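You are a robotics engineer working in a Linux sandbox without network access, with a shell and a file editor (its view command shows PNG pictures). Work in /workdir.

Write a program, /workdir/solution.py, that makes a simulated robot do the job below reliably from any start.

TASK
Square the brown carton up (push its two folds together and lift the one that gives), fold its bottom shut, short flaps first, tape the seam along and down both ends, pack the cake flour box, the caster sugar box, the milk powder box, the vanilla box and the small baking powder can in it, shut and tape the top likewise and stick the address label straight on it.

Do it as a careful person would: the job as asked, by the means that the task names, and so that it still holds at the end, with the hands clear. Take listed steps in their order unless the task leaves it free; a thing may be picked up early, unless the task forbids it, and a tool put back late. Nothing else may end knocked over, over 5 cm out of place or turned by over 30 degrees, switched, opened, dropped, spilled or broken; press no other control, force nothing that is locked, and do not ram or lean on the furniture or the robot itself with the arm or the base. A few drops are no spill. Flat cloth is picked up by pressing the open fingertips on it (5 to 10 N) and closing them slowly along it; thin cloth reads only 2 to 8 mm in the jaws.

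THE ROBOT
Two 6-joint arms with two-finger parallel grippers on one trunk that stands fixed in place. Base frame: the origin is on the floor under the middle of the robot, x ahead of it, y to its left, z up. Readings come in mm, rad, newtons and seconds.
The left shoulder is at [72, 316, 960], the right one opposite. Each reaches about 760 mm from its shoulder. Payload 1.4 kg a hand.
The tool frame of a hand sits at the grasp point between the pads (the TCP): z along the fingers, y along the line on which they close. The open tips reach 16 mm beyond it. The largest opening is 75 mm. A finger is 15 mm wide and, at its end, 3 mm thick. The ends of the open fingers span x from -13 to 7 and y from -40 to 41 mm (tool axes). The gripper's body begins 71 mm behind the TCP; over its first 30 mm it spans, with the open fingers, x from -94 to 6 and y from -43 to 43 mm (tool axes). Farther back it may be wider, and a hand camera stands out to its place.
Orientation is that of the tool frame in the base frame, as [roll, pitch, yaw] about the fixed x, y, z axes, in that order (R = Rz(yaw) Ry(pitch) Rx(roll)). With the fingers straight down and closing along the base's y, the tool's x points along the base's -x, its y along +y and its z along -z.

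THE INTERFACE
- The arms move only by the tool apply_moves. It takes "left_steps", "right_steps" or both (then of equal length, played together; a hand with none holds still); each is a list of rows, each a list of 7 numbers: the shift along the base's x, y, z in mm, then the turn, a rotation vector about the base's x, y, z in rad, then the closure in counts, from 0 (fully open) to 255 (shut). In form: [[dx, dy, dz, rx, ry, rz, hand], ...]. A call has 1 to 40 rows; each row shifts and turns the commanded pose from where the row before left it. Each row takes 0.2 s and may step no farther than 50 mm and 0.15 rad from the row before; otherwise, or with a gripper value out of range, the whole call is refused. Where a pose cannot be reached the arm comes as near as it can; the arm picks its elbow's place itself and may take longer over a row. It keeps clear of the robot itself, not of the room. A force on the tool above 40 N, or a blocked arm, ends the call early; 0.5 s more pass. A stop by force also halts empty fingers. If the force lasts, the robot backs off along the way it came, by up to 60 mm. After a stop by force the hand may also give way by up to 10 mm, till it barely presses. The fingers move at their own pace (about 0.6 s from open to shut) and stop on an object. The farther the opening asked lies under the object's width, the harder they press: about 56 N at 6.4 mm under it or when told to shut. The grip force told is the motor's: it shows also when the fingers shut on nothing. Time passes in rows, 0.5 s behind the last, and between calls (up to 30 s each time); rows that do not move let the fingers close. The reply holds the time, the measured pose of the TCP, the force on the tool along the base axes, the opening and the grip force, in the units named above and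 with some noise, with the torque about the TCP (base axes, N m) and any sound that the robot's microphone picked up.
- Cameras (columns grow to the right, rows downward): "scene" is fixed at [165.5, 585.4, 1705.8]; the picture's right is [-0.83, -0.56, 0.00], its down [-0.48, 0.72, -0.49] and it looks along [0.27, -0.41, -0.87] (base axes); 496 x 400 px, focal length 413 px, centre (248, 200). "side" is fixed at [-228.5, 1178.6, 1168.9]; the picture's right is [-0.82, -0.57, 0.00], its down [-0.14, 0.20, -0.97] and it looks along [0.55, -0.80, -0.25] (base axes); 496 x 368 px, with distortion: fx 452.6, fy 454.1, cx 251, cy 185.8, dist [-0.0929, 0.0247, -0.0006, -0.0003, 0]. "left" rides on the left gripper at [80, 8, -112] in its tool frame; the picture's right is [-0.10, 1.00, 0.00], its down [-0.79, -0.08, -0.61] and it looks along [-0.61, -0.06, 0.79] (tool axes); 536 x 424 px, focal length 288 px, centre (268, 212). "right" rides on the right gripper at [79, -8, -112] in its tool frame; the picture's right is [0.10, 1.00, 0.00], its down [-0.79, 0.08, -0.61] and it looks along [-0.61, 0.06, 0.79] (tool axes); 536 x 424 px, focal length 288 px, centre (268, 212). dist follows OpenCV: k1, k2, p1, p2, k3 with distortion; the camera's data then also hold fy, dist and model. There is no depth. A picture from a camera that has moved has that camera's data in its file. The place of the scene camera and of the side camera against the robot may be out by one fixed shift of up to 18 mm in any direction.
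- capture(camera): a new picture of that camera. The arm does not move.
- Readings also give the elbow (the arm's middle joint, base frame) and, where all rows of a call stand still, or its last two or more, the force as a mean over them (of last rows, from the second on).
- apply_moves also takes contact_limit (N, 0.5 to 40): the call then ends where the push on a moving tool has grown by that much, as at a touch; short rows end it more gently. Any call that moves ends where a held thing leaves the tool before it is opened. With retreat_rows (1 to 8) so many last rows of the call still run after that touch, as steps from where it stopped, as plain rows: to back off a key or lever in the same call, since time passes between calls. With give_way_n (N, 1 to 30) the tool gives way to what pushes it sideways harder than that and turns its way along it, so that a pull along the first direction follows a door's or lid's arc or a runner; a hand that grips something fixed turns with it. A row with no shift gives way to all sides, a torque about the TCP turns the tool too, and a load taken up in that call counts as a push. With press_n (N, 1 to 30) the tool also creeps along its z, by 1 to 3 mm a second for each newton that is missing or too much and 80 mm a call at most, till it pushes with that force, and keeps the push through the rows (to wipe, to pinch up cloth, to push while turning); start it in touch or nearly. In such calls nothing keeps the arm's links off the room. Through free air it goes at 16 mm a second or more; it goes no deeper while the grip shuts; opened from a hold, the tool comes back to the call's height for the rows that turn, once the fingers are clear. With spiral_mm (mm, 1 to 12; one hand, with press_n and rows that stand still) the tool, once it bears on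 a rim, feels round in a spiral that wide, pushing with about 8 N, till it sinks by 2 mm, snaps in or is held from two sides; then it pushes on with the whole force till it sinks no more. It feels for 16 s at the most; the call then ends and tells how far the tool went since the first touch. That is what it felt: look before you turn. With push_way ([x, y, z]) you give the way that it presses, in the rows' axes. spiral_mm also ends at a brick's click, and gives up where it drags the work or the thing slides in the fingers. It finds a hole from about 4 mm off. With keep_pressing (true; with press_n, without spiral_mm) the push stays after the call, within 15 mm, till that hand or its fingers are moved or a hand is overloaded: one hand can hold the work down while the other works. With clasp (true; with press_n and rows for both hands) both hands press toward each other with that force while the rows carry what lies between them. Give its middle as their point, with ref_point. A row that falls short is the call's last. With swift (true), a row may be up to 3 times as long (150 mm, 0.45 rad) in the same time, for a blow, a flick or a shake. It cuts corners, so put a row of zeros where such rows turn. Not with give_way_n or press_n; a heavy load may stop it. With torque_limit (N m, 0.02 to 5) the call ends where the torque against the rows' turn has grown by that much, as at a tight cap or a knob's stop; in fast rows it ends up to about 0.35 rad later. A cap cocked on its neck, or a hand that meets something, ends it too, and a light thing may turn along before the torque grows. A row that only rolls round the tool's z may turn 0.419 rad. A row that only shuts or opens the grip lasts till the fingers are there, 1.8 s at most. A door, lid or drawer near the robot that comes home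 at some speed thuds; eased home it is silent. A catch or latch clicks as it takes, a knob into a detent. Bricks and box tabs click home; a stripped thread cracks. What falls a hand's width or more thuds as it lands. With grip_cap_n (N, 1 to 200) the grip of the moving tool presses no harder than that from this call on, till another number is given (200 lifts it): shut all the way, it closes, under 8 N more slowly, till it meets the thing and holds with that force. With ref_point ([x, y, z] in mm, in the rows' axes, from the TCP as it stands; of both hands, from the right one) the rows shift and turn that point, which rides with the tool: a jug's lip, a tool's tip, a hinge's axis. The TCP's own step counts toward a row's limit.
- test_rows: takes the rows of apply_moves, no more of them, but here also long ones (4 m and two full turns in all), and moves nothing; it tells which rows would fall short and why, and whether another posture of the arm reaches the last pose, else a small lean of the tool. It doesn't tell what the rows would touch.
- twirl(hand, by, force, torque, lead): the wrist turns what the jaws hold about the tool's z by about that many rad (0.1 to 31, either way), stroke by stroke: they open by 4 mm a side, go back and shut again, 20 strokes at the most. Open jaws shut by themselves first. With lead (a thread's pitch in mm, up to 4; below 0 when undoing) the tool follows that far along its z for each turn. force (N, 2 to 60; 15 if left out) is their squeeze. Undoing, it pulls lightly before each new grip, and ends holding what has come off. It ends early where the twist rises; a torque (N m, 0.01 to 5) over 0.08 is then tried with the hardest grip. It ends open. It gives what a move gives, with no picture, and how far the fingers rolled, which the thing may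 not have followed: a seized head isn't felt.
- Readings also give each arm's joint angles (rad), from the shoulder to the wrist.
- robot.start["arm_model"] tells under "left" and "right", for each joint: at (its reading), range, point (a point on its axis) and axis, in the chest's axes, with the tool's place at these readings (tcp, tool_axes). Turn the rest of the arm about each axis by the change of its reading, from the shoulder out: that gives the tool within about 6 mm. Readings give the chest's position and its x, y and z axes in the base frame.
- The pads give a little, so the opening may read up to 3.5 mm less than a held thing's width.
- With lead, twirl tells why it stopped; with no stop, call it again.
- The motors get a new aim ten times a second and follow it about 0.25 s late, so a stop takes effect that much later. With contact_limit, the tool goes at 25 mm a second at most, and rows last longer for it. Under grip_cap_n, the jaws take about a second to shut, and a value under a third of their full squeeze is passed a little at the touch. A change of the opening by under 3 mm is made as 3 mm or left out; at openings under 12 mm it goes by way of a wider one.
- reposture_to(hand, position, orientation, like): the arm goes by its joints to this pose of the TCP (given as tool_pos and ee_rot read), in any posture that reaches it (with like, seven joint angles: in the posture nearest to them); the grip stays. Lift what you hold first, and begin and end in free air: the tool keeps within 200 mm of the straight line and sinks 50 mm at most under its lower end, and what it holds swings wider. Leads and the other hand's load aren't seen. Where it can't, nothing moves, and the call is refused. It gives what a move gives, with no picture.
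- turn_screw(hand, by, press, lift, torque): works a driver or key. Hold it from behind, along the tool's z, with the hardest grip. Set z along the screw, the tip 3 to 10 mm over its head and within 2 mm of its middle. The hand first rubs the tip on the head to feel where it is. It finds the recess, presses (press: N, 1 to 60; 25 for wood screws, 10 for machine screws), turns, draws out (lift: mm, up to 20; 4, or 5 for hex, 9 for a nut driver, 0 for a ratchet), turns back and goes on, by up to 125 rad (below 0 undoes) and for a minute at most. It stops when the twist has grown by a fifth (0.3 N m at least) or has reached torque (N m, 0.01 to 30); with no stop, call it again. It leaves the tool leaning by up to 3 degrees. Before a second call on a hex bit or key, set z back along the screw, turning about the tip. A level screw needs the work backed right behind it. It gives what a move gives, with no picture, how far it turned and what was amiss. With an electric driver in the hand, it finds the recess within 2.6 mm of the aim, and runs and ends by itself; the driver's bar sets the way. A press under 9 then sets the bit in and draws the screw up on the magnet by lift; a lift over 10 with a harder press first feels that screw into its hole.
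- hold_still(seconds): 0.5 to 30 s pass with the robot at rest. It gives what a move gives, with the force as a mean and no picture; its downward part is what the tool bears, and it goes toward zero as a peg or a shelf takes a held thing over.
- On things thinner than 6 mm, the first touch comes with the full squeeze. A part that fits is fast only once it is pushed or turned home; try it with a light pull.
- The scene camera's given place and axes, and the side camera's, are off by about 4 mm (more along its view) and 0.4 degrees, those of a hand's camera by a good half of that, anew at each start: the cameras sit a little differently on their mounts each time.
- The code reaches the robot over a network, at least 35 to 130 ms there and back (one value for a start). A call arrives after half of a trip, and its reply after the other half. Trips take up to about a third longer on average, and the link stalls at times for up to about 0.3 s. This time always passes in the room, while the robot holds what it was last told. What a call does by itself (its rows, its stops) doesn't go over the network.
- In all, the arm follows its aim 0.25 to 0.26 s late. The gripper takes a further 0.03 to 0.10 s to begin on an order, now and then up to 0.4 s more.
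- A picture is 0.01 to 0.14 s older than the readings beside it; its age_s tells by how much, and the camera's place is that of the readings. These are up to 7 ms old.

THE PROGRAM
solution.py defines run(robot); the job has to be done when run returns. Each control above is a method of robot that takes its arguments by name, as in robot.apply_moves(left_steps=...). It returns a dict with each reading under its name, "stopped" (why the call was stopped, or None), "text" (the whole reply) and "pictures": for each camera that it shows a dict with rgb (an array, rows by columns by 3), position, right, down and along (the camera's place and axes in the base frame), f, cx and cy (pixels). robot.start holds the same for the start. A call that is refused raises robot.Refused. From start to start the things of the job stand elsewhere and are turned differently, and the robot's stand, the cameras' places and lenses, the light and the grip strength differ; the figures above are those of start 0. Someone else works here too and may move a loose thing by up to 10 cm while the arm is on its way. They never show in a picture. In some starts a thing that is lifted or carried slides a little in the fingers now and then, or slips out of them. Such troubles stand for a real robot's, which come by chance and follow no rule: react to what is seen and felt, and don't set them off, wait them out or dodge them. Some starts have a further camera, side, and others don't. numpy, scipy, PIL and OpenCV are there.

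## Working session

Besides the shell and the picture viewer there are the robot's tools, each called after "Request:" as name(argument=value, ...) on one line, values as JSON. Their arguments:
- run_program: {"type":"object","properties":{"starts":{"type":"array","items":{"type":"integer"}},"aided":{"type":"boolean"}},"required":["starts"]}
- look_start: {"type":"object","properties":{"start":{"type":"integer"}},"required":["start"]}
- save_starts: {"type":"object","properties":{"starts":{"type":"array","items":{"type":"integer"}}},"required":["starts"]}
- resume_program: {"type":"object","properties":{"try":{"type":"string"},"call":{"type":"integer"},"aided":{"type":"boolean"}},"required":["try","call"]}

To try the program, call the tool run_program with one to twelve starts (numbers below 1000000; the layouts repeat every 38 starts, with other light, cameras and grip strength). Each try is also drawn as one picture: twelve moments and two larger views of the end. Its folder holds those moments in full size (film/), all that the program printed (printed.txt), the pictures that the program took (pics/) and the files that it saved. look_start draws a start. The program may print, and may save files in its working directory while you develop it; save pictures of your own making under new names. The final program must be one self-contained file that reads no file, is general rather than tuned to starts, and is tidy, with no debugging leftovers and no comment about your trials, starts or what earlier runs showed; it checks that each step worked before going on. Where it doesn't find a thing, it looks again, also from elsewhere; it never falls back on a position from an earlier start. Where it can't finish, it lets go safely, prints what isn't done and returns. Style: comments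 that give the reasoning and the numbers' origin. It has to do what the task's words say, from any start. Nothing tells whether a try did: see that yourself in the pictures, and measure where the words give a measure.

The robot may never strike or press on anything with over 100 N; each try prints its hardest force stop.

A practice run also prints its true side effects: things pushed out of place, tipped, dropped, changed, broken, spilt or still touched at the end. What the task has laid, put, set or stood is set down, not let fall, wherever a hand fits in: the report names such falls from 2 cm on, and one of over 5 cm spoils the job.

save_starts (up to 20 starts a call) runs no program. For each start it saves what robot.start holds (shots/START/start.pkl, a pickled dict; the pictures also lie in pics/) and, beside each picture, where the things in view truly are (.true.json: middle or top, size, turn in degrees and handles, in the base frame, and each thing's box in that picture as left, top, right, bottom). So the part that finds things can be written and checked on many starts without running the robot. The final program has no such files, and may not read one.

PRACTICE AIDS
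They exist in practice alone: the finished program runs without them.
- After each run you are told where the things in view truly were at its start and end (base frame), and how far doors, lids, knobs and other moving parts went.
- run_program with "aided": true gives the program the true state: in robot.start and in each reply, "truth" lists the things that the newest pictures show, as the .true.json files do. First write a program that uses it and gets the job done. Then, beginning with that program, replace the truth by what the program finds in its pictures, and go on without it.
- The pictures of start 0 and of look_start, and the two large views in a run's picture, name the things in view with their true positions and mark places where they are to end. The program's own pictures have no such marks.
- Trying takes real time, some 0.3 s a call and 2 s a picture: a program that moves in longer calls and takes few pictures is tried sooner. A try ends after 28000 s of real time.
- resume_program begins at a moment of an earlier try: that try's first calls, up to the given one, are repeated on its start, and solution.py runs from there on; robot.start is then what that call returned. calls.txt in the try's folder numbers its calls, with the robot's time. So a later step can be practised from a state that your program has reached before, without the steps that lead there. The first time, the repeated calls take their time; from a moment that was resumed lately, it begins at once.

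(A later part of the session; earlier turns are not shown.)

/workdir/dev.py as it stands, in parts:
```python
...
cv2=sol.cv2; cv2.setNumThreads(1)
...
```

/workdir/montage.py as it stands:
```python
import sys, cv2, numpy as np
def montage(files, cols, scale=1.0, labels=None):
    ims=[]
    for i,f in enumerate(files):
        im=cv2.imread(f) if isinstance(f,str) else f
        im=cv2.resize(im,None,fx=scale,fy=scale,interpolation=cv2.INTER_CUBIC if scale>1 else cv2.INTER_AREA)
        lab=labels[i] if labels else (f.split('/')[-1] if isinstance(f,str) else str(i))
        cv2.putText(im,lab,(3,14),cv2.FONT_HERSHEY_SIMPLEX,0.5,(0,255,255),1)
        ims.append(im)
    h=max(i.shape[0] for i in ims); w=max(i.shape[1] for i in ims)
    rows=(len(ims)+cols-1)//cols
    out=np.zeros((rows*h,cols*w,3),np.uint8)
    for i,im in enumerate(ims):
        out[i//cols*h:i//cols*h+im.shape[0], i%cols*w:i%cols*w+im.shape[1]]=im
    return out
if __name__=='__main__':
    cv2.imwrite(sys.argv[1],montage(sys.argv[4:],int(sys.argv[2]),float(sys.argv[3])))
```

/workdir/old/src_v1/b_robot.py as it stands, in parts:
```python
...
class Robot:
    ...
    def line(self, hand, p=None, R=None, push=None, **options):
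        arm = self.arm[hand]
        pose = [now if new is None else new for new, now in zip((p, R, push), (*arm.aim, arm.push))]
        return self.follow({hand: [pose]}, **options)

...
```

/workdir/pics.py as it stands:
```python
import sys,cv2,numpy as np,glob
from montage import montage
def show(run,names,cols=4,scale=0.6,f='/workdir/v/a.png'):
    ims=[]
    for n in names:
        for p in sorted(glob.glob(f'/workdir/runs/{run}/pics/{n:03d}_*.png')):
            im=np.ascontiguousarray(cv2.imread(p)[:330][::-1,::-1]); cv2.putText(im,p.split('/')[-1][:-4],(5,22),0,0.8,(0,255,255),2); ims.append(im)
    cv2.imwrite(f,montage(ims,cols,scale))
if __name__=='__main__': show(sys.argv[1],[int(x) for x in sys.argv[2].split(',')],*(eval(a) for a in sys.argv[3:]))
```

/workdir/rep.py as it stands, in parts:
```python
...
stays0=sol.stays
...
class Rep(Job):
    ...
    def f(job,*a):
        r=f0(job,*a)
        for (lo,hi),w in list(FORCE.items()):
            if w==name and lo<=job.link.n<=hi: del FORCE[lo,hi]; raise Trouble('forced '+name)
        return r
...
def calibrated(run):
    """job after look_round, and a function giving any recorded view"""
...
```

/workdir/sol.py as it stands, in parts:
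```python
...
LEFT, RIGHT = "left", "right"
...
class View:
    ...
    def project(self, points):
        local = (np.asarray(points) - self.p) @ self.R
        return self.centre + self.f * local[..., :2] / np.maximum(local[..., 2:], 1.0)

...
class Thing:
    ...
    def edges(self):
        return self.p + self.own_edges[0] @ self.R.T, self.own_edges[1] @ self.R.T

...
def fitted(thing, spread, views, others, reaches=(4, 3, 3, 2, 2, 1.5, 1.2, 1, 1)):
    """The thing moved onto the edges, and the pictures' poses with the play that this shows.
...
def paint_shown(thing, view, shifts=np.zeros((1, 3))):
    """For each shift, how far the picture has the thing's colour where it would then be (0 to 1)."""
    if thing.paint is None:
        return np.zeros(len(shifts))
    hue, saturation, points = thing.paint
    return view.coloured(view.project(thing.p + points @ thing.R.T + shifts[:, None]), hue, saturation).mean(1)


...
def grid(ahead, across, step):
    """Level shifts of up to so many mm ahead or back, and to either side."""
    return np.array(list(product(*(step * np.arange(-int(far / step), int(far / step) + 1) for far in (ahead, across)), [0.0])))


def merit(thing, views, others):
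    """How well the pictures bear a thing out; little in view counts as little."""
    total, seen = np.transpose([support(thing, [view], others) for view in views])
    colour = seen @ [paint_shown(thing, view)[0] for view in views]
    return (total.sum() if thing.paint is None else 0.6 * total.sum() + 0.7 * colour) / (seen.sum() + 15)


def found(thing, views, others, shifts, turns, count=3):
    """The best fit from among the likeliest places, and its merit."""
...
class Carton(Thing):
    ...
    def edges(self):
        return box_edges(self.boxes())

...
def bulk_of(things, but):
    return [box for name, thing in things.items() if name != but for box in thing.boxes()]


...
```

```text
truly, at the start (base frame, mm): brown carton middle [452.0, 28.0, 742.0], turned -88.0 degrees; cake flour box middle [555.0, 275.0, 764.0], turned -90.0 degrees; brown carton inside top [407.0, 26.0, 818.0], turned -88.0 degrees; caster sugar box middle [470.0, 275.0, 761.0], turned -90.0 degrees; milk powder box middle [393.0, 320.0, 759.0], turned -90.0 degrees; vanilla box middle [325.0, 315.0, 758.0], turned -90.0 degrees; small baking powder can middle [360.0, 217.0, 764.0], turned -90.0 degrees; address label middle [398.0, -553.0, 823.0], turned -85.0 degrees; label feeder middle [424.0, -551.0, 785.0], turned -85.0 degrees; red tape gun middle [475.0, -399.0, 777.0], turned 5.0 degrees; tape board middle [477.0, -475.0, 744.0], turned -85.0 degrees; brown carton right bottom flap middle [374.0, -160.0, 744.0], turned to -0.0 degrees (shut 90.0, open 0.0); brown carton back bottom flap middle [369.0, -125.0, 751.0], turned to 0.0 degrees (shut 90.0, open 0.0); brown carton right wall middle [459.0, -158.0, 744.0], turned to 2.0 degrees (shut 90.0, open 0.0); brown carton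 back wall middle [457.0, -122.0, 751.0], turned to 178.0 degrees (shut 90.0, open 0.0); white goods tray middle [445.0, 275.0, 746.0], turned -90.0 degrees
truly, at the end (base frame, mm): brown carton middle [528.0, -85.0, 792.0], turned -106.0 degrees; cake flour box middle [404.0, -96.0, 768.0], turned 75.0 degrees; brown carton inside top [454.0, -63.0, 748.0], turned -106.0 degrees; caster sugar box middle [468.0, -124.0, 765.0], turned 72.0 degrees; milk powder box middle [494.0, -31.0, 762.0], turned 72.0 degrees; vanilla box middle [430.0, 8.0, 761.0], turned 74.0 degrees; small baking powder can middle [413.0, -65.0, 805.0], turned 103.0 degrees; address label middle [490.0, -75.0, 845.0], turned -16.0 degrees; label feeder middle [424.0, -551.0, 785.0], turned -85.0 degrees; red tape gun middle [470.0, -391.0, 777.0], turned 4.0 degrees; tape board middle [477.0, -475.0, 744.0], turned -85.0 degrees; white goods tray middle [445.0, 275.0, 746.0], turned -90.0 degrees; brown carton right wall middle [422.0, -171.0, 792.0], turned to 89.0 degrees (shut 90.0, open 0.0); brown carton right top flap middle [432.0, -135.0, 839.0], turned to 90.0 degrees (shut 90.0, open 0.0); checked tea towel middle [657.0, 475.0, 762.0], its own corners [[574.0, 546.0, 745.0], [574.0, 414.0, 745.0], [729.0, 406.0, 780.0], [699.0, 546.0, 746.0]], 21% lying open; small blue tray middle [655.0, 475.0, 760.0], turned -90.0 degrees
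truly, parts that move: brown carton right bottom flap turns from 90 (shut) to 0 (open) degrees: -0 at the start, -0 to 149.9 on the way, 89.7 at the end; brown carton back bottom flap turns from 90 (shut) to 0 (open) degrees: 0 at the start, -3.1 to 90.3 on the way, 90 at the end; brown carton right wall turns from 90 (shut) to 0 (open) degrees: 2 at the start, 2 to 135 on the way, 89 at the end; brown carton back wall turns from 90 (shut) to 0 (open) degrees: 178 at the start, 45 to 178 on the way, 91 at the end; brown carton left bottom flap turns from 90 (shut) to 0 (open) degrees: 0 at the start, 0 to 143 on the way, 89.7 at the end; brown carton left wall turns from 90 (shut) to 0 (open) degrees: 2 at the start, 2 to 135 on the way, 89 at the end; brown carton front bottom flap turns from 90 (shut) to 0 (open) degrees: 0 at the start, -0.5 to 90.4 on the way, 90 at the end; brown carton right top flap turns from 90 (shut) to 0 (open) degrees: -0 at the start, -68.7 to 122.5 on the way, 90 at the end
While trying to lay the label on: the address label is not where it was.

start 355: the program ran to its end; ended at 1912 s after 918 calls; force stops 0; side effects: none; picture: runs/129_start355/film.png
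truly, at the start (base frame, mm): brown carton middle [495.0, 93.0, 742.0], turned -85.0 degrees; cake flour box middle [605.0, 375.0, 764.0], turned -90.0 degrees; brown carton inside top [450.0, 89.0, 818.0], turned -85.0 degrees; caster sugar box middle [520.0, 375.0, 761.0], turned -90.0 degrees; milk powder box middle [443.0, 420.0, 759.0], turned -90.0 degrees; vanilla box middle [375.0, 415.0, 758.0], turned -90.0 degrees; small baking powder can middle [410.0, 317.0, 764.0], turned -90.0 degrees; address label middle [409.0, -441.0, 823.0], turned -87.0 degrees; label feeder middle [435.0, -440.0, 785.0], turned -87.0 degrees; tape board middle [491.0, -365.0, 744.0], turned -87.0 degrees; red tape gun middle [491.0, -290.0, 777.0], turned 3.0 degrees; brown carton right bottom flap middle [425.0, -99.0, 744.0], turned to -0.0 degrees (shut 90.0, open 0.0); brown carton back bottom flap middle [418.0, -64.0, 751.0], turned to 0.0 degrees (shut 90.0, open 0.0); brown carton right wall middle [509.0, -92.0, 744.0], turned to 2.0 degrees (shut 90.0, open 0.0); white goods tray middle [495.0, 375.0, 746.0], turned -90.0 degrees; brown carton back wall middle [507.0, -57.0, 751.0], turned to 178.0 degrees (shut 90.0, open 0.0)
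truly, at the end (base frame, mm): brown carton middle [521.0, 30.0, 792.0], turned -100.0 degrees; cake flour box middle [404.0, 6.0, 767.0], turned 81.0 degrees; brown carton inside top [445.0, 43.0, 748.0], turned -100.0 degrees; milk powder box middle [486.0, 83.0, 762.0], turned 81.0 degrees; vanilla box middle [419.0, 99.0, 761.0], turned -100.0 degrees; small baking powder can middle [409.0, 37.0, 805.0], turned 100.0 degrees; address label middle [484.0, 37.0, 845.0], turned -10.0 degrees; label feeder middle [435.0, -440.0, 785.0], turned -87.0 degrees; white goods tray middle [500.0, 376.0, 746.0], turned -90.0 degrees; tape board middle [491.0, -365.0, 744.0], turned -87.0 degrees; red tape gun middle [491.0, -288.0, 777.0], turned 3.0 degrees; brown carton left wall middle [464.0, 153.0, 792.0], turned to 89.4 degrees (shut 90.0, open 0.0); brown carton left top flap middle [458.0, 115.0, 839.0], turned to 90.0 degrees (shut 90.0, open 0.0); brown carton left bottom flap middle [458.0, 115.0, 745.0], turned to 89.7 degrees (shut 90.0, open 0.0); checked tea towel middle [707.0, 574.0, 762.0], its own corners [[624.0, 646.0, 745.0], [624.0, 513.0, 745.0], [780.0, 506.0, 780.0], [750.0, 646.0, 746.0]], 21% lying open; brown carton back top flap middle [407.0, 49.0, 843.0], turned to 90.1 degrees (shut 90.0, open 0.0)
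truly, parts that move: brown carton right bottom flap turns from 90 (shut) to 0 (open) degrees: -0 at the start, -0 to 145.7 on the way, 89.7 at the end; brown carton back bottom flap turns from 90 (shut) to 0 (open) degrees: 0 at the start, -9.9 to 90.3 on the way, 90 at the end; brown carton right wall turns from 90 (shut) to 0 (open) degrees: 2 at the start, 2 to 135 on the way, 89.4 at the end; brown carton back wall turns from 90 (shut) to 0 (open) degrees: 178 at the start, 45 to 178 on the way, 90.6 at the end; brown carton left bottom flap turns from 90 (shut) to 0 (open) degrees: 0 at the start, 0 to 145.1 on the way, 89.7 at the end; brown carton left wall turns from 90 (shut) to 0 (open) degrees: 2 at the start, 2 to 135 on the way, 89.4 at the end; brown carton front bottom flap turns from 90 (shut) to 0 (open) degrees: 0 at the start, -1.4 to 90.3 on the way, 90 at the end; brown carton left top flap turns from 90 (shut) to 0 (open) degrees: 0 at the start, -51.8 to 124.9 on the way, 90 at the end
While trying to square the carton up: the carton is not where it was.
While trying to pack the cake flour box: the cake flour box is not where it was.
While trying to pack the cake flour box: the fingers missed it.
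While trying to pack the cake flour box: the cake flour box is not where it was.
While trying to pack the cake flour box: a move fell short.
While trying to pack the caster sugar box: the caster sugar box is not where it was.
While trying to turn the carton round: the carton is not where it was.

start 356: the program ran to its end; ended at 1893 s after 963 calls; force stops 0; side effects: none; picture: runs/129_start356/film.png
truly, at the start (base frame, mm): brown carton middle [470.0, 125.0, 742.0], turned -118.0 degrees; cake flour box middle [544.0, 418.0, 764.0], turned -89.0 degrees; brown carton inside top [431.0, 145.0, 818.0], turned -118.0 degrees; caster sugar box middle [459.0, 416.0, 761.0], turned -89.0 degrees; milk powder box middle [381.0, 459.0, 759.0], turned -89.0 degrees; vanilla box middle [313.0, 453.0, 758.0], turned -89.0 degrees; small baking powder can middle [351.0, 356.0, 764.0], turned -89.0 degrees; address label middle [403.0, -423.0, 823.0], turned -78.0 degrees; brown carton back bottom flap middle [321.0, 34.0, 751.0], turned to 0.0 degrees (shut 90.0, open 0.0); brown carton right bottom flap middle [308.0, 1.0, 744.0], turned to -0.0 degrees (shut 90.0, open 0.0); brown carton back wall middle [400.0, -8.0, 751.0], turned to 178.0 degrees (shut 90.0, open 0.0); brown carton right wall middle [383.0, -39.0, 744.0], turned to 2.0 degrees (shut 90.0, open 0.0); brown carton right top flap middle [459.0, -79.0, 744.0], turned to -0.0 degrees (shut 90.0, open 0.0); brown carton front bottom flap middle [391.0, 166.0, 742.0], turned to 0.0 degrees (shut 90.0, open 0.0); brown carton back top flap middle [479.0, -49.0, 751.0], turned to 0.0 degrees (shut 90.0, open 0.0); brown carton left bottom flap middle [411.0, 195.0, 748.0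], turned to 0.0 degrees (shut 90.0, open 0.0)
truly, at the end (base frame, mm): brown carton middle [523.0, 29.0, 792.0], turned -100.0 degrees; cake flour box middle [402.0, -1.0, 767.0], turned 82.0 degrees; brown carton inside top [448.0, 42.0, 748.0], turned -100.0 degrees; caster sugar box middle [473.0, -4.0, 765.0], turned 79.0 degrees; milk powder box middle [482.0, 80.0, 762.0], turned -102.0 degrees; vanilla box middle [413.0, 106.0, 761.0], turned -103.0 degrees; small baking powder can middle [411.0, 28.0, 807.0], turned 73.0 degrees; address label middle [488.0, 35.0, 845.0], turned -9.0 degrees; label feeder middle [428.0, -418.0, 785.0], turned -78.0 degrees; white goods tray middle [434.0, 416.0, 746.0], turned -89.0 degrees; tape board middle [470.0, -335.0, 744.0], turned -78.0 degrees; red tape gun middle [452.0, -260.0, 777.0], turned 12.0 degrees; brown carton left wall middle [467.0, 152.0, 792.0], turned to 89.6 degrees (shut 90.0, open 0.0); brown carton left top flap middle [460.0, 115.0, 839.0], turned to 90.0 degrees (shut 90.0, open 0.0); checked tea towel middle [657.0, 625.0, 762.0], its own corners [[574.0, 696.0, 745.0], [574.0, 564.0, 745.0], [729.0, 556.0, 780.0], [699.0, 696.0, 746.0]], 21% lying open; small blue tray middle [655.0, 625.0, 760.0], turned -90.0 degrees
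truly, parts that move: brown carton back bottom flap turns from 90 (shut) to 0 (open) degrees: 0 at the start, -16.6 to 90.3 on the way, 90 at the end; brown carton right bottom flap turns from 90 (shut) to 0 (open) degrees: -0 at the start, -0 to 147.1 on the way, 89.7 at the end; brown carton back wall turns from 90 (shut) to 0 (open) degrees: 178 at the start, 45 to 178 on the way, 90.4 at the end; brown carton right wall turns from 90 (shut) to 0 (open) degrees: 2 at the start, 2 to 135 on the way, 89.6 at the end; brown carton right top flap turns from 90 (shut) to 0 (open) degrees: -0 at the start, -62.7 to 98.6 on the way, 90 at the end; brown carton front bottom flap turns from 90 (shut) to 0 (open) degrees: 0 at the start, -0.2 to 90.3 on the way, 90 at the end; brown carton back top flap turns from 90 (shut) to 0 (open) degrees: 0 at the start, -21.2 to 90.3 on the way, 90.2 at the end; brown carton left bottom flap turns from 90 (shut) to 0 (open) degrees: 0 at the start, 0 to 144.4 on the way, 89.7 at the end
While trying to square the carton up: the fingers are not on the folds.
While trying to stand the carton up: the fingers missed the flap.
While trying to tape the seam: the tape does not take on the end wall.
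While trying to pack the cake flour box: the cake flour box is not where it was.
While trying to fold a long flap: the carton is not where it was.
While trying to turn the carton round: the carton is not where it was.
While trying to press the label down: the carton is not where it was.
```

```bash
cd /workdir && for d in runs/129_start*; do echo -n "$(grep -c Stopped $d/printed.txt) "; done; echo; ls runs/129_start355/pics/*.png | xargs -n1 basename | awk -F_ '$1>360 && $1<660' | sed 's/.png//' | tr '\n' ' '; python3 - <<'E'
import glob,cv2
from montage import montage
ds=sorted(glob.glob('runs/129_start*'))
fs=[sorted(glob.glob(d+'/film/*.png'))[-1] for d in ds]
cv2.imwrite('v/b.png',montage([cv2.imread(f)[50:370,72:568] for f in fs],4,1.0,[d[-3:] for d in ds]))
E
```

```text
0 0 0 0 0 0 0 0 0 0 0 0 
364_right 374_right 377_left 378_right 381_right 385_left 386_right 397_left 398_right 401_left 402_right 407_left 408_right 415_left 416_right 421_left 422_right 428_left 429_right 433_left 437_left 438_right 441_left 458_left 459_right 462_left 465_left 468_left 471_left 474_left 478_left 482_left 486_left 487_right 490_left 508_left 509_right 512_left 524_left 534_left 535_right 539_left 543_left 544_right 547_left 561_left 570_left 571_right 575_left 585_left 589_right 602_left 603_right 607_left 617_left 627_left 628_right 632_left 642_left 651_left 652_right 656_left 657_right 
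```

View /workdir/v/b.png

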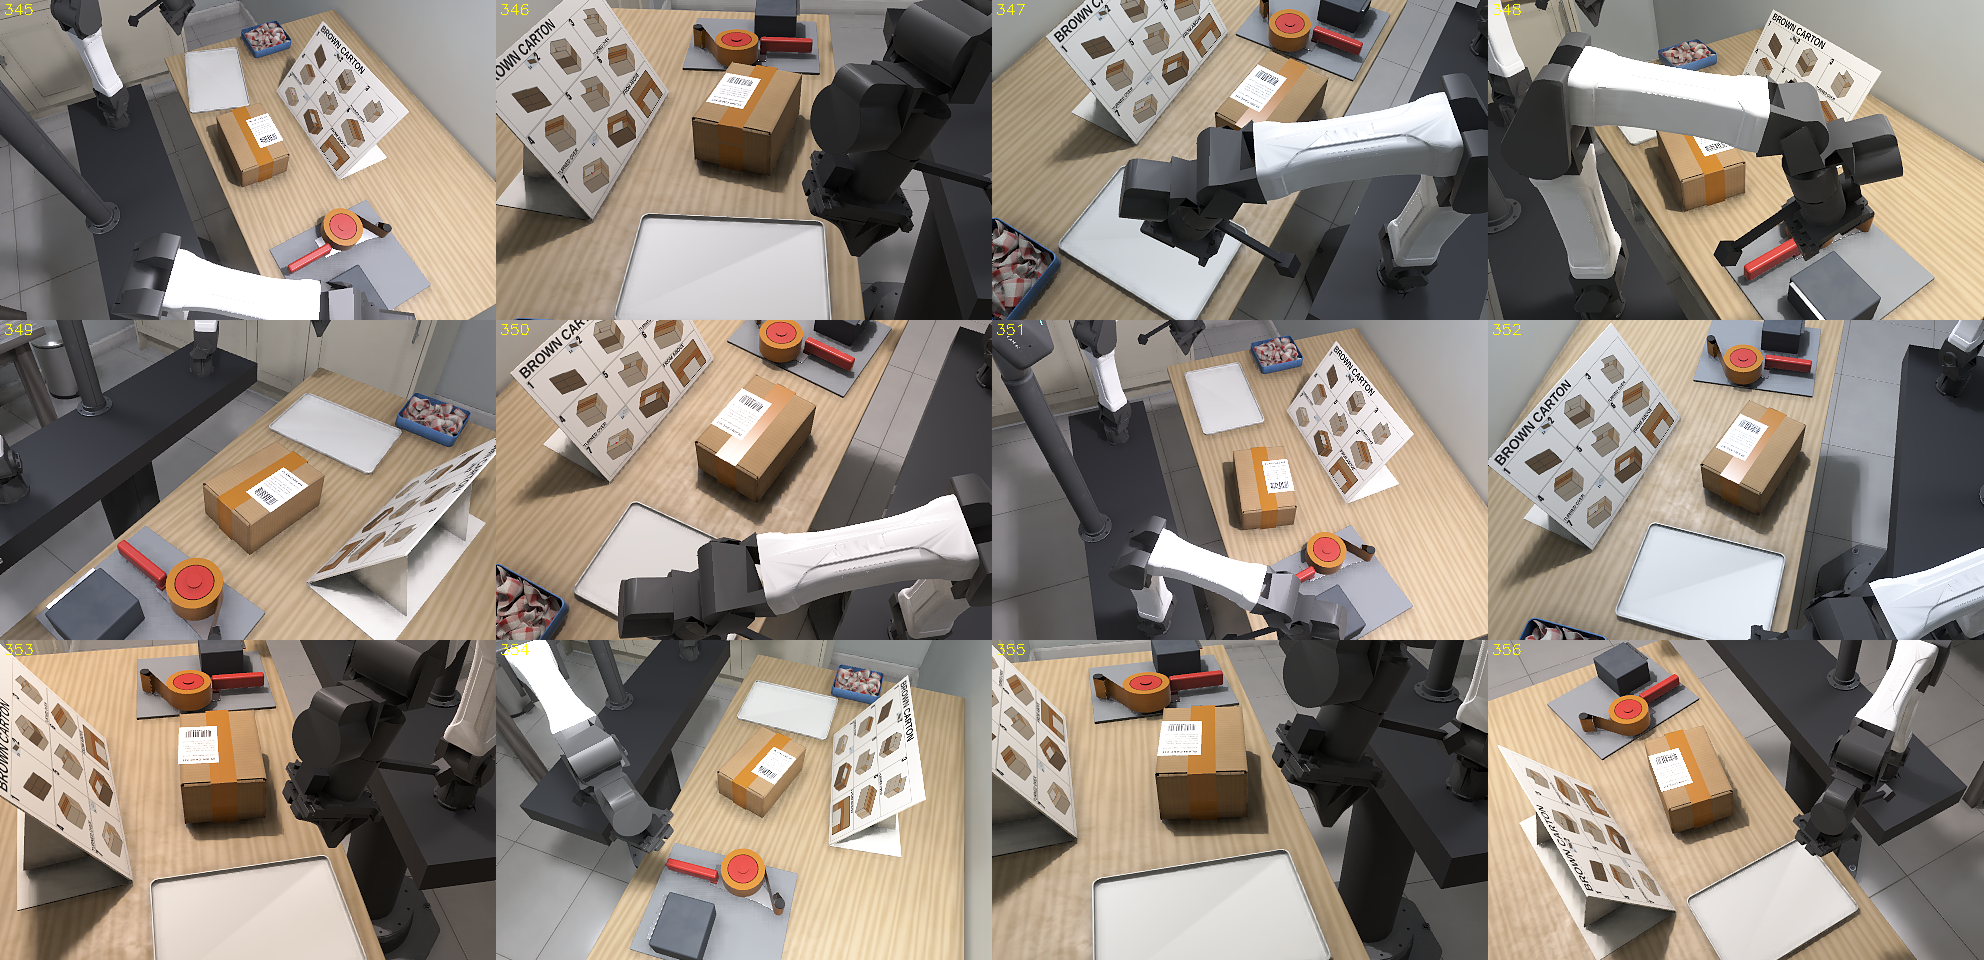

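```bash
cd /workdir && python3 pics.py 129_start355 433,437,441,458,462,478,482,486,490,508,512,539,570,627,651,652 4 0.8; sed -n '/^44[0-9]\|^45[0-8]\|^49[0-9]\|^50[0-8]/p' runs/129_start355/calls.txt | cut -c1-170
```

```text
440 950.3 s capture
441 951.3 s apply_moves
442 956.9 s apply_moves
443 958.8 s apply_moves
444 958.9 s capture
445 959.0 s capture
446 965.6 s apply_moves
447 966.4 s apply_moves
448 966.5 s capture
449 971.7 s apply_moves
450 972.7 s apply_moves
451 973.9 s apply_moves
452 974.9 s apply_moves
453 976.1 s apply_moves
454 977.2 s apply_moves
455 978.7 s apply_moves
456 985.3 s apply_moves
457 987.6 s apply_moves
458 988.4 s apply_moves
490 1053.3 s capture
491 1053.4 s capture
492 1062.2 s apply_moves
493 1063.2 s apply_moves
494 1064.2 s apply_moves
495 1064.3 s capture
496 1065.4 s apply_moves
497 1070.2 s apply_moves
498 1072.1 s apply_moves
499 1072.2 s capture
500 1072.3 s capture
501 1079.5 s apply_moves
502 1080.4 s apply_moves
503 1080.5 s capture
504 1085.8 s apply_moves
505 1086.9 s apply_moves
506 1087.9 s apply_moves
507 1089.0 s apply_moves
508 1090.0 s apply_moves
```

View /workdir/v/a.png

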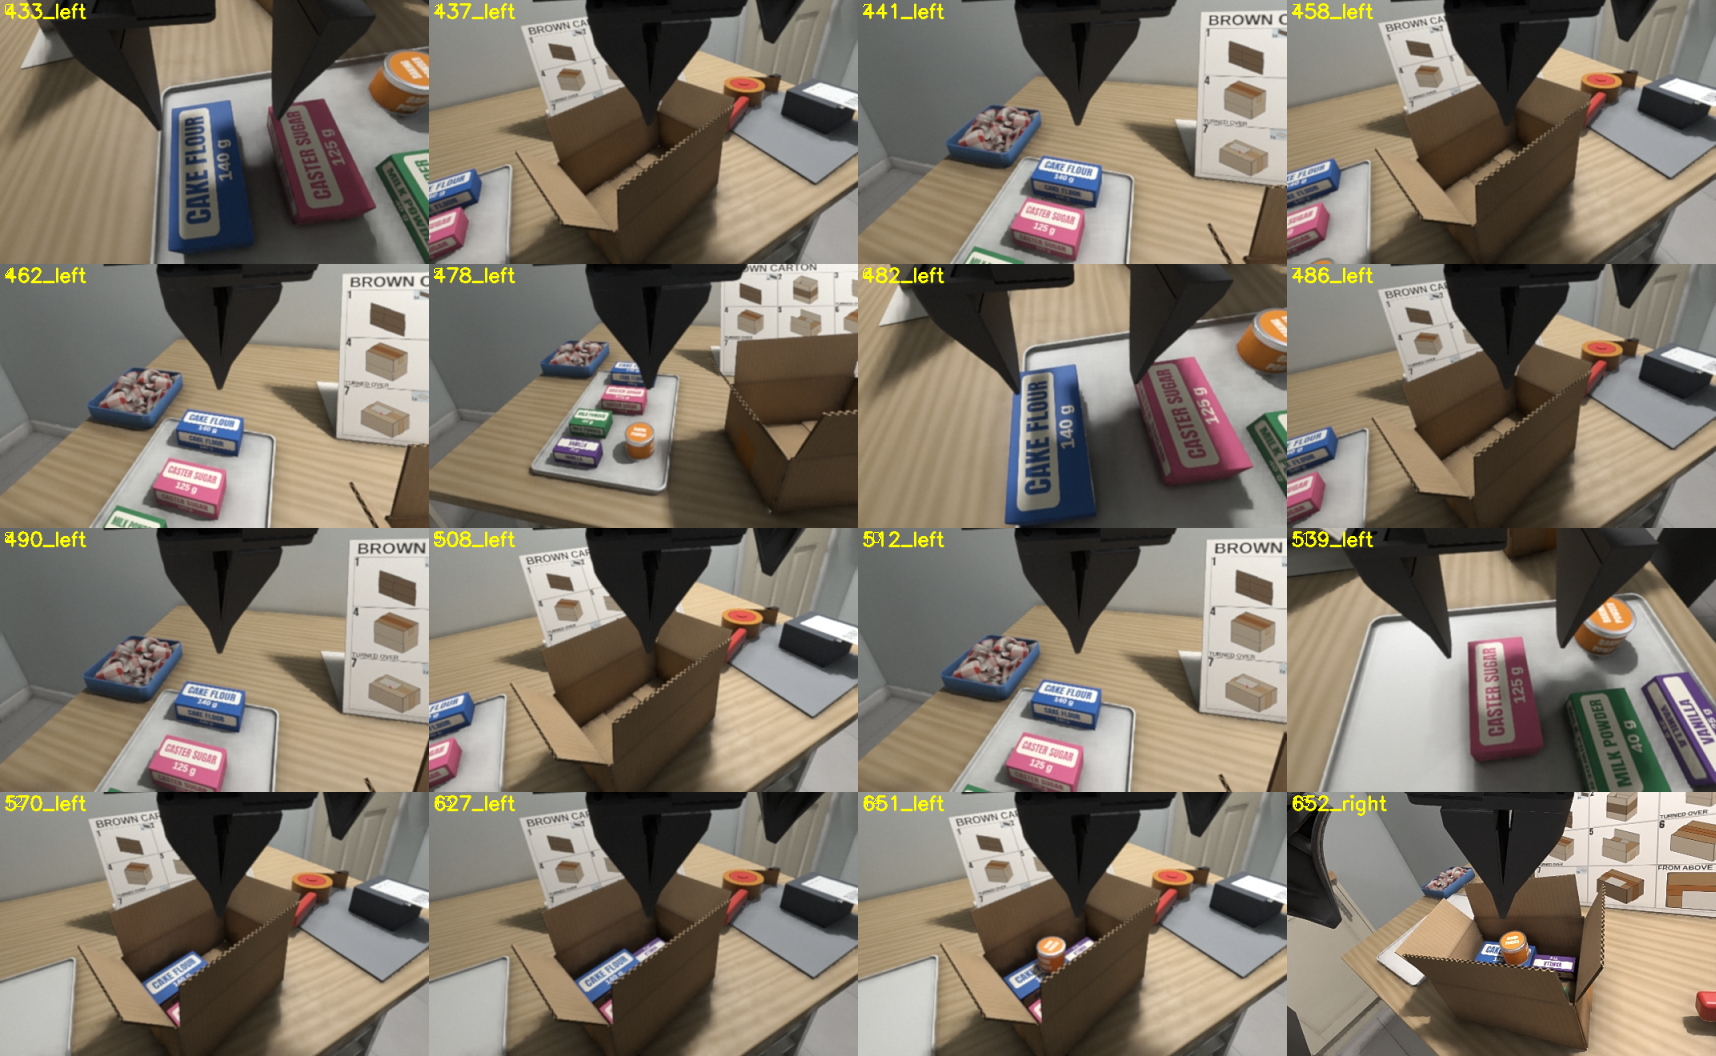

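```bash
cd /workdir && sed -n 195,290p src/l_pack.py
```

```text
def pack(job, name):
    waiting = [other for other in SLOTS if other not in job.packed]
    arrange(job, packing(job, [name]), packing(job, waiting[1:]))
    arm, size, good = job.arm[LEFT], size_of(name), job.things[name]
    lean, pitch, offset, spare, turn, cant, righted = way_in(job, name)
    grasp, before, over = picking(good, pitch, offset, turn, cant, righted)
    depth = 17 + size[1] / 2 * sind(abs(cant))
    held = Box(*hold_of(good, goods_grasp(good, pitch - righted, offset, depth)), size)
    arm.grip, arm.touch = jaws(size[1] + spare), 0 * Z
    job.approach({LEFT: over}, name)
    job.lead(LEFT, before, wait=1)
    job.settle(LEFT, tries=2)
    job.lead(LEFT, grasp, speed=60, wait=1)
    try:
        job.grip({LEFT: SHUT}, wait=6, grip_cap_n=GOODS_GRIP)
        require(has_good(job, name), "the fingers missed it")
        # The goods weigh about as much as water does, less two fifths.
        arm.held, arm.load = np.column_stack([held.corners(), np.full(8, 4)]), (size.prod() / 170000, held.p)
        del job.room.things[name]
        job.lead(LEFT, before, over, speed=100)
        stow(job, name, lean, (pitch, offset, depth))
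        require(has_good(job, name), "it slipped out of the fingers")
    except Trouble:
        if has_good(job, name):
            job.withdraw()
            job.travel({LEFT: over})
            job.lead(LEFT, before, grasp, speed=60, wait=2)
        elif arm.held is not None:
            good = job.under_hand(LEFT, good, (held.p, held.R))
        let_go_of(job, name, good)
        raise
    let_go_of(job, name, slot(job.carton, name))
    job.lead(LEFT, *lowering(job.carton, name, lean, (pitch, offset, depth), [175]), speed=100)
    require(job.locate(CARTON).encloses(job.things[name].p), "it was set down beside the carton")
    note_packed(job, name)


def look_beside(job, name):
    good, neighbours = job.things[name], [other for other in ("tray", *SLOTS) if other != name and other not in job.packed]
    if job.carton.encloses(job.locate_with(neighbours, name, good, good.changed(vec(0, 0, 0, 0, 0, 90)), hands=[LEFT]).p):
        note_packed(job, name)


def look_for(job, name):
    """In the carton and beside it: first where the good was last known to be."""
    within = job.locate(CARTON).encloses(job.things[name].p, 40)
    first, second = (look_inside, look_beside) if within else (look_beside, look_inside)
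    try:
        first(job, name)
    except Trouble:
        second(job, name)


def pack_goods(job):
    job.attempt("spread the long flaps", lambda: spread_long_flaps(job))
    job.attempt("splay the short flaps", lambda: splay_short_flaps(job))
    for name in SLOTS:
        job.attempt(f"pack the {name}", lambda: pack(job, name), lambda: look_for(job, name), lambda: name in job.packed)
```

```bash
cd /workdir && for b in 101 102 105 118 123 125 128 129; do echo "$b n=$(ls -d runs/${b}_* | wc -l) missed=$(cat runs/${b}_*/printed.txt | grep -c 'While.*fingers missed it') notwhere=$(cat runs/${b}_*/printed.txt | grep -c 'While trying to pack.*not where')"; done; grep -H 'While.*fingers missed it' runs/1[0-2]*/printed.txt; for r in 128_start338 129_start346 128_start337; do echo $r; ls runs/$r/pics/*.png | xargs -n1 basename | awk -F_ '$1>385 && $1<700' | sed 's/.png//;s/_left/L/;s/_right/R/' | tr '\n' ' '; echo; done
```

```text
101 n=12 missed=0 notwhere=0
102 n=12 missed=0 notwhere=0
105 n=10 missed=0 notwhere=4
118 n=12 missed=0 notwhere=7
123 n=12 missed=0 notwhere=5
125 n=12 missed=0 notwhere=1
128 n=12 missed=2 notwhere=6
129 n=12 missed=2 notwhere=7
runs/128_start337/printed.txt:While trying to pack the baking powder can: the fingers missed it.
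runs/128_start338/printed.txt:While trying to pack the cake flour box: the fingers missed it.
runs/129_start346/printed.txt:While trying to pack the cake flour box: the fingers missed it.
runs/129_start355/printed.txt:While trying to pack the cake flour box: the fingers missed it.
128_start338
389L 390R 398L 399R 403L 404R 410L 411R 416L 428L 429R 432L 435L 438L 441L 445L 448L 450L 460L 469L 470R 473L 483L 492L 493R 498L 508L 517L 518R 522L 527L 528R 531L 543L 552L 553R 558L 568L 576L 577R 583L 584R 590L 591R 595L 596R 602L 603R 607R 608L 615L 616R 620L 621R 627L 628R 632R 637L 651L 652R 656L 667L 668R 673L 680L 681R 684R 688R 695R 699L 
129_start346
386L 387R 394L 395R 399L 400R 407L 408R 412L 426L 427R 430L 434L 444L 454L 455R 459L 469L 478L 479R 484L 494L 503L 504R 508L 518L 527L 528R 532L 543L 552L 553R 557L 558R 564L 565R 569R 570L 577L 578R 582L 583R 589L 590R 594L 595R 602L 603R 607R 612L 620L 621R 624L 625R 646L 647R 651L 663L 664R 668L 675L 676R 679R 683R 691R 695L 699R 
128_start337
395R 398L 399R 402R 406R 413R 421R 438R 448R 451L 452R 455R 460L 461R 471L 472R 475L 476R 481L 482R 490L 491R 494L 495R 501L 502R 506L 517L 526L 527R 531L 542L 551L 552R 556L 566L 576L 577R 581L 591L 601L 602R 606L 619L 620R 623L 626L 631L 641L 650L 651R 655L 656R 662L 663R 668R 669L 675L 676R 680L 681R 687L 688R 692L 693R 
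```

```bash
cd /workdir && cat > wb3.py <<'E'
import sys,os
import rep,sol
from sol import *
run,name,n,after=sys.argv[1].split(','); name=getattr(sol,name)
job,view=rep.calibrated(run)
def draw(v,t,col):
    im=np.ascontiguousarray(v.rgb[...,::-1]) if not hasattr(v,'im') else v.im
    for e in t.edges()[0]:
        a,b=np.int32(v.project(e)); cv2.line(im,tuple(map(int,a)),tuple(map(int,b)),col,1)
    v.im=im; return im
t=job.things[name]; others=bulk_of(job.things,name); W=job.arm[LEFT].white.copy()
for w in (np.ones(3),W):
    job.arm[LEFT].white[:]=w
    v=view(int(n),75); f=fitted(t,(2,2,2,0,0,1),[v],others)
    v2=view(int(after),0); g,s=found(t,[v2],others,grid(130,130,8),range(-12,13,4))
    print(run,np.round(w*100),'merit %.2f paint %.2f'%(merit(*f,others),paint_shown(f[0],f[1][0])[0]),'stays',rep.stays0(t,[v],others),'fit moved',f[0].p-t.p,'cam',f[1][0].p-v.p,'| after',g.p-t.p,'%.2f'%s)
draw(v,t,(0,255,255)); draw(v2,t,(0,255,255))
cv2.imwrite('/workdir/v/m_%s.png'%run,np.hstack([draw(v,g,(0,255,0))[::-1,::-1],draw(v2,g,(0,255,0))[::-1,::-1]]))
E
export OPENBLAS_NUM_THREADS=1; echo 128_start338,FLOUR,416,432 129_start346,FLOUR,412,430 128_start337,CAN,606,623 129_start355,FLOUR,433,441 | tr ' ' '\n' | xargs -P2 -n1 python3 wb3.py; python3 montage.py v/a.png 2 0.9 v/m_12[89]*.png
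```

```text
Traceback (most recent call last):
  File "/workdir/wb3.py", line 5, in <module>
    job,view=rep.calibrated(run)
             ~~~~~~~~~~~~~~^^^^^
  File "/workdir/rep.py", line 89, in calibrated
    J=job=Rep(Link(run)); files=list(job.link.files); look_round(job)
              ~~~~^^^^^
  File "/workdir/rep.py", line 25, in __init__
    s.start=pickle.load(open(f'/workdir/shots/{n}/start.pkl','rb')); s.truth={}; s.last={}; s.n=0; s.clock=0
                        ~~~~^^^^^^^^^^^^^^^^^^^^^^^^^^^^^^^^^^^^^^
FileNotFoundError: [Errno 2] No such file or directory: '/workdir/shots/338/start.pkl'
Traceback (most recent call last):
  File "/workdir/wb3.py", line 5, in <module>
    job,view=rep.calibrated(run)
             ~~~~~~~~~~~~~~^^^^^
  File "/workdir/rep.py", line 89, in calibrated
    J=job=Rep(Link(run)); files=list(job.link.files); look_round(job)
              ~~~~^^^^^
  File "/workdir/rep.py", line 25, in __init__
    s.start=pickle.load(open(f'/workdir/shots/{n}/start.pkl','rb')); s.truth={}; s.last={}; s.n=0; s.clock=0
                        ~~~~^^^^^^^^^^^^^^^^^^^^^^^^^^^^^^^^^^^^^^
FileNotFoundError: [Errno 2] No such file or directory: '/workdir/shots/346/start.pkl'
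Traceback (most recent call last):
Traceback (most recent call last):
  File "/workdir/wb3.py", line 5, in <module>
    job,view=rep.calibrated(run)
             ~~~~~~~~~~~~~~^^^^^
  File "/workdir/wb3.py", line 5, in <module>
    job,view=rep.calibrated(run)
             ~~~~~~~~~~~~~~^^^^^
  File "/workdir/rep.py", line 89, in calibrated
    J=job=Rep(Link(run)); files=list(job.link.files); look_round(job)
              ~~~~^^^^^
  File "/workdir/rep.py", line 89, in calibrated
    J=job=Rep(Link(run)); files=list(job.link.files); look_round(job)
              ~~~~^^^^^
  File "/workdir/rep.py", line 25, in __init__
    s.start=pickle.load(open(f'/workdir/shots/{n}/start.pkl','rb')); s.truth={}; s.last={}; s.n=0; s.clock=0
                        ~~~~^^^^^^^^^^^^^^^^^^^^^^^^^^^^^^^^^^^^^^
  File "/workdir/rep.py", line 25, in __init__
    s.start=pickle.load(open(f'/workdir/shots/{n}/start.pkl','rb')); s.truth={}; s.last={}; s.n=0; s.clock=0
                        ~~~~^^^^^^^^^^^^^^^^^^^^^^^^^^^^^^^^^^^^^^
FileNotFoundError: [Errno 2] No such file or directory: '/workdir/shots/355/start.pkl'
FileNotFoundError: [Errno 2] No such file or directory: '/workdir/shots/337/start.pkl'
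[ WARN:0@0.007] global loadsave.cpp:275 findDecoder imread_('v/m_12[89]*.png'): can't open/read file: check file path/integrity
Traceback (most recent call last):
  File "/workdir/montage.py", line 17, in <module>
    cv2.imwrite(sys.argv[1],montage(sys.argv[4:],int(sys.argv[2]),float(sys.argv[3])))
                            ~~~~~~~^^^^^^^^^^^^^^^^^^^^^^^^^^^^^^^^^^^^^^^^^^^^^^^^^^
  File "/workdir/montage.py", line 6, in montage
    im=cv2.resize(im,None,fx=scale,fy=scale,interpolation=cv2.INTER_CUBIC if scale>1 else cv2.INTER_AREA)
cv2.error: OpenCV(4.12.0) /io/opencv/modules/imgproc/src/resize.cpp:4208: error: (-215:Assertion failed) !ssize.empty() in function 'resize'
```

View /workdir/v/a.png

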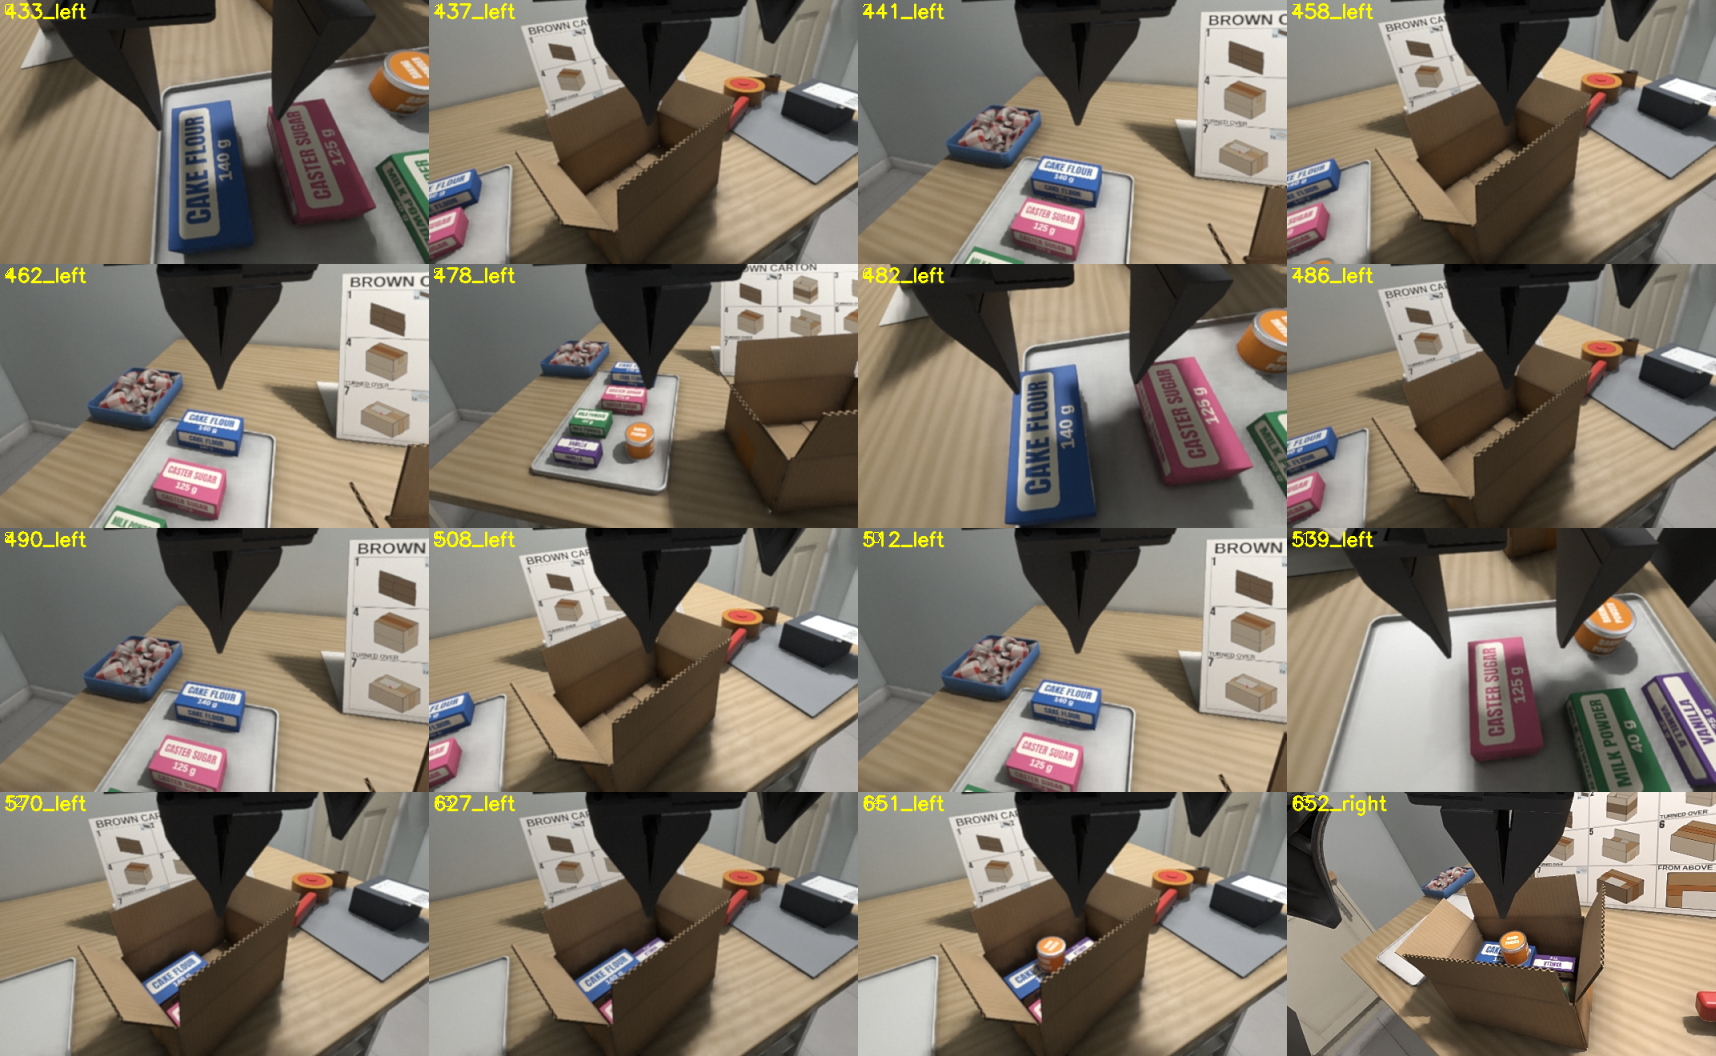

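Request:
save_starts(starts=[337,338,346,355,334,336,342,348,349,356])

```text
shots/337: start.pkl, pics/000_scene.true.json, pics/000_right.true.json, pics/000_left.true.json, pics/000_side.true.json
shots/338: start.pkl, pics/000_scene.true.json, pics/000_right.true.json, pics/000_left.true.json, pics/000_side.true.json
shots/346: start.pkl, pics/000_scene.true.json, pics/000_right.true.json, pics/000_left.true.json, pics/000_side.true.json
shots/355: start.pkl, pics/000_scene.true.json, pics/000_right.true.json, pics/000_left.true.json, pics/000_side.true.json
shots/334: start.pkl, pics/000_scene.true.json, pics/000_right.true.json, pics/000_left.true.json, pics/000_side.true.json
shots/336: start.pkl, pics/000_scene.true.json, pics/000_right.true.json, pics/000_left.true.json, pics/000_side.true.json
shots/342: start.pkl, pics/000_scene.true.json, pics/000_right.true.json, pics/000_left.true.json, pics/000_side.true.json
shots/348: start.pkl, pics/000_scene.true.json, pics/000_right.true.json, pics/000_left.true.json, pics/000_side.true.json
shots/349: start.pkl, pics/000_scene.true.json, pics/000_right.true.json, pics/000_left.true.json, pics/000_side.true.json
shots/356: start.pkl, pics/000_scene.true.json, pics/000_right.true.json, pics/000_left.true.json, pics/000_side.true.json
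```

```bash
cd /workdir && export OPENBLAS_NUM_THREADS=1; echo 128_start338,FLOUR,416,432 129_start346,FLOUR,412,430 128_start337,CAN,606,623 129_start355,FLOUR,433,441 | tr ' ' '\n' | xargs -P2 -n1 python3 wb3.py; python3 montage.py v/a.png 2 0.9 v/m_12[89]*.png
```

```text
129_start346 [100. 100. 100.] merit 0.76 paint 0.74 stays True fit moved [ 0.7 -0.  -2.4] cam [-0.2  0.2  1.4] | after [ 2.4  3.5 -2.4] 0.73
129_start346 [103.  99.  97.] merit 0.75 paint 0.73 stays True fit moved [ 0.7 -0.  -2.4] cam [-0.2  0.2  1.4] | after [ 2.4  3.5 -2.4] 0.73
128_start338 [100. 100. 100.] merit 0.68 paint 0.61 stays True fit moved [0.  1.4 0.7] cam [ 0.4 -1.1 -0.5] | after [ 5.6 21.8 -1.3] 0.72
128_start338 [105.  99.  96.] merit 0.67 paint 0.61 stays True fit moved [0.  1.4 0.7] cam [ 0.4 -1.1 -0.5] | after [ 5.6 21.8 -1.3] 0.73
128_start337 [100. 100. 100.] merit 0.51 paint 0.31 stays True fit moved [1.6 0.6 1.4] cam [-0.9 -0.2 -0.7] | after [ 13.7 -57.3   0.6] 0.54
128_start337 [108.  99.  93.] merit 0.52 paint 0.31 stays True fit moved [1.6 0.6 1.4] cam [-0.9 -0.2 -0.7] | after [ 13.7 -57.3   0.6] 0.53
129_start355 [100. 100. 100.] merit 0.09 paint -0.05 stays False fit moved [ 0.7 -0.5 -4. ] cam [-0.3  0.6  1.9] | after [-2.6 -0.1 -1.5] 0.68
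129_start355 [103. 101.  97.] merit 0.10 paint -0.02 stays False fit moved [ 0.7 -0.5 -4. ] cam [-0.3  0.6  1.9] | after [-2.6 -0.1 -1.5] 0.68
```

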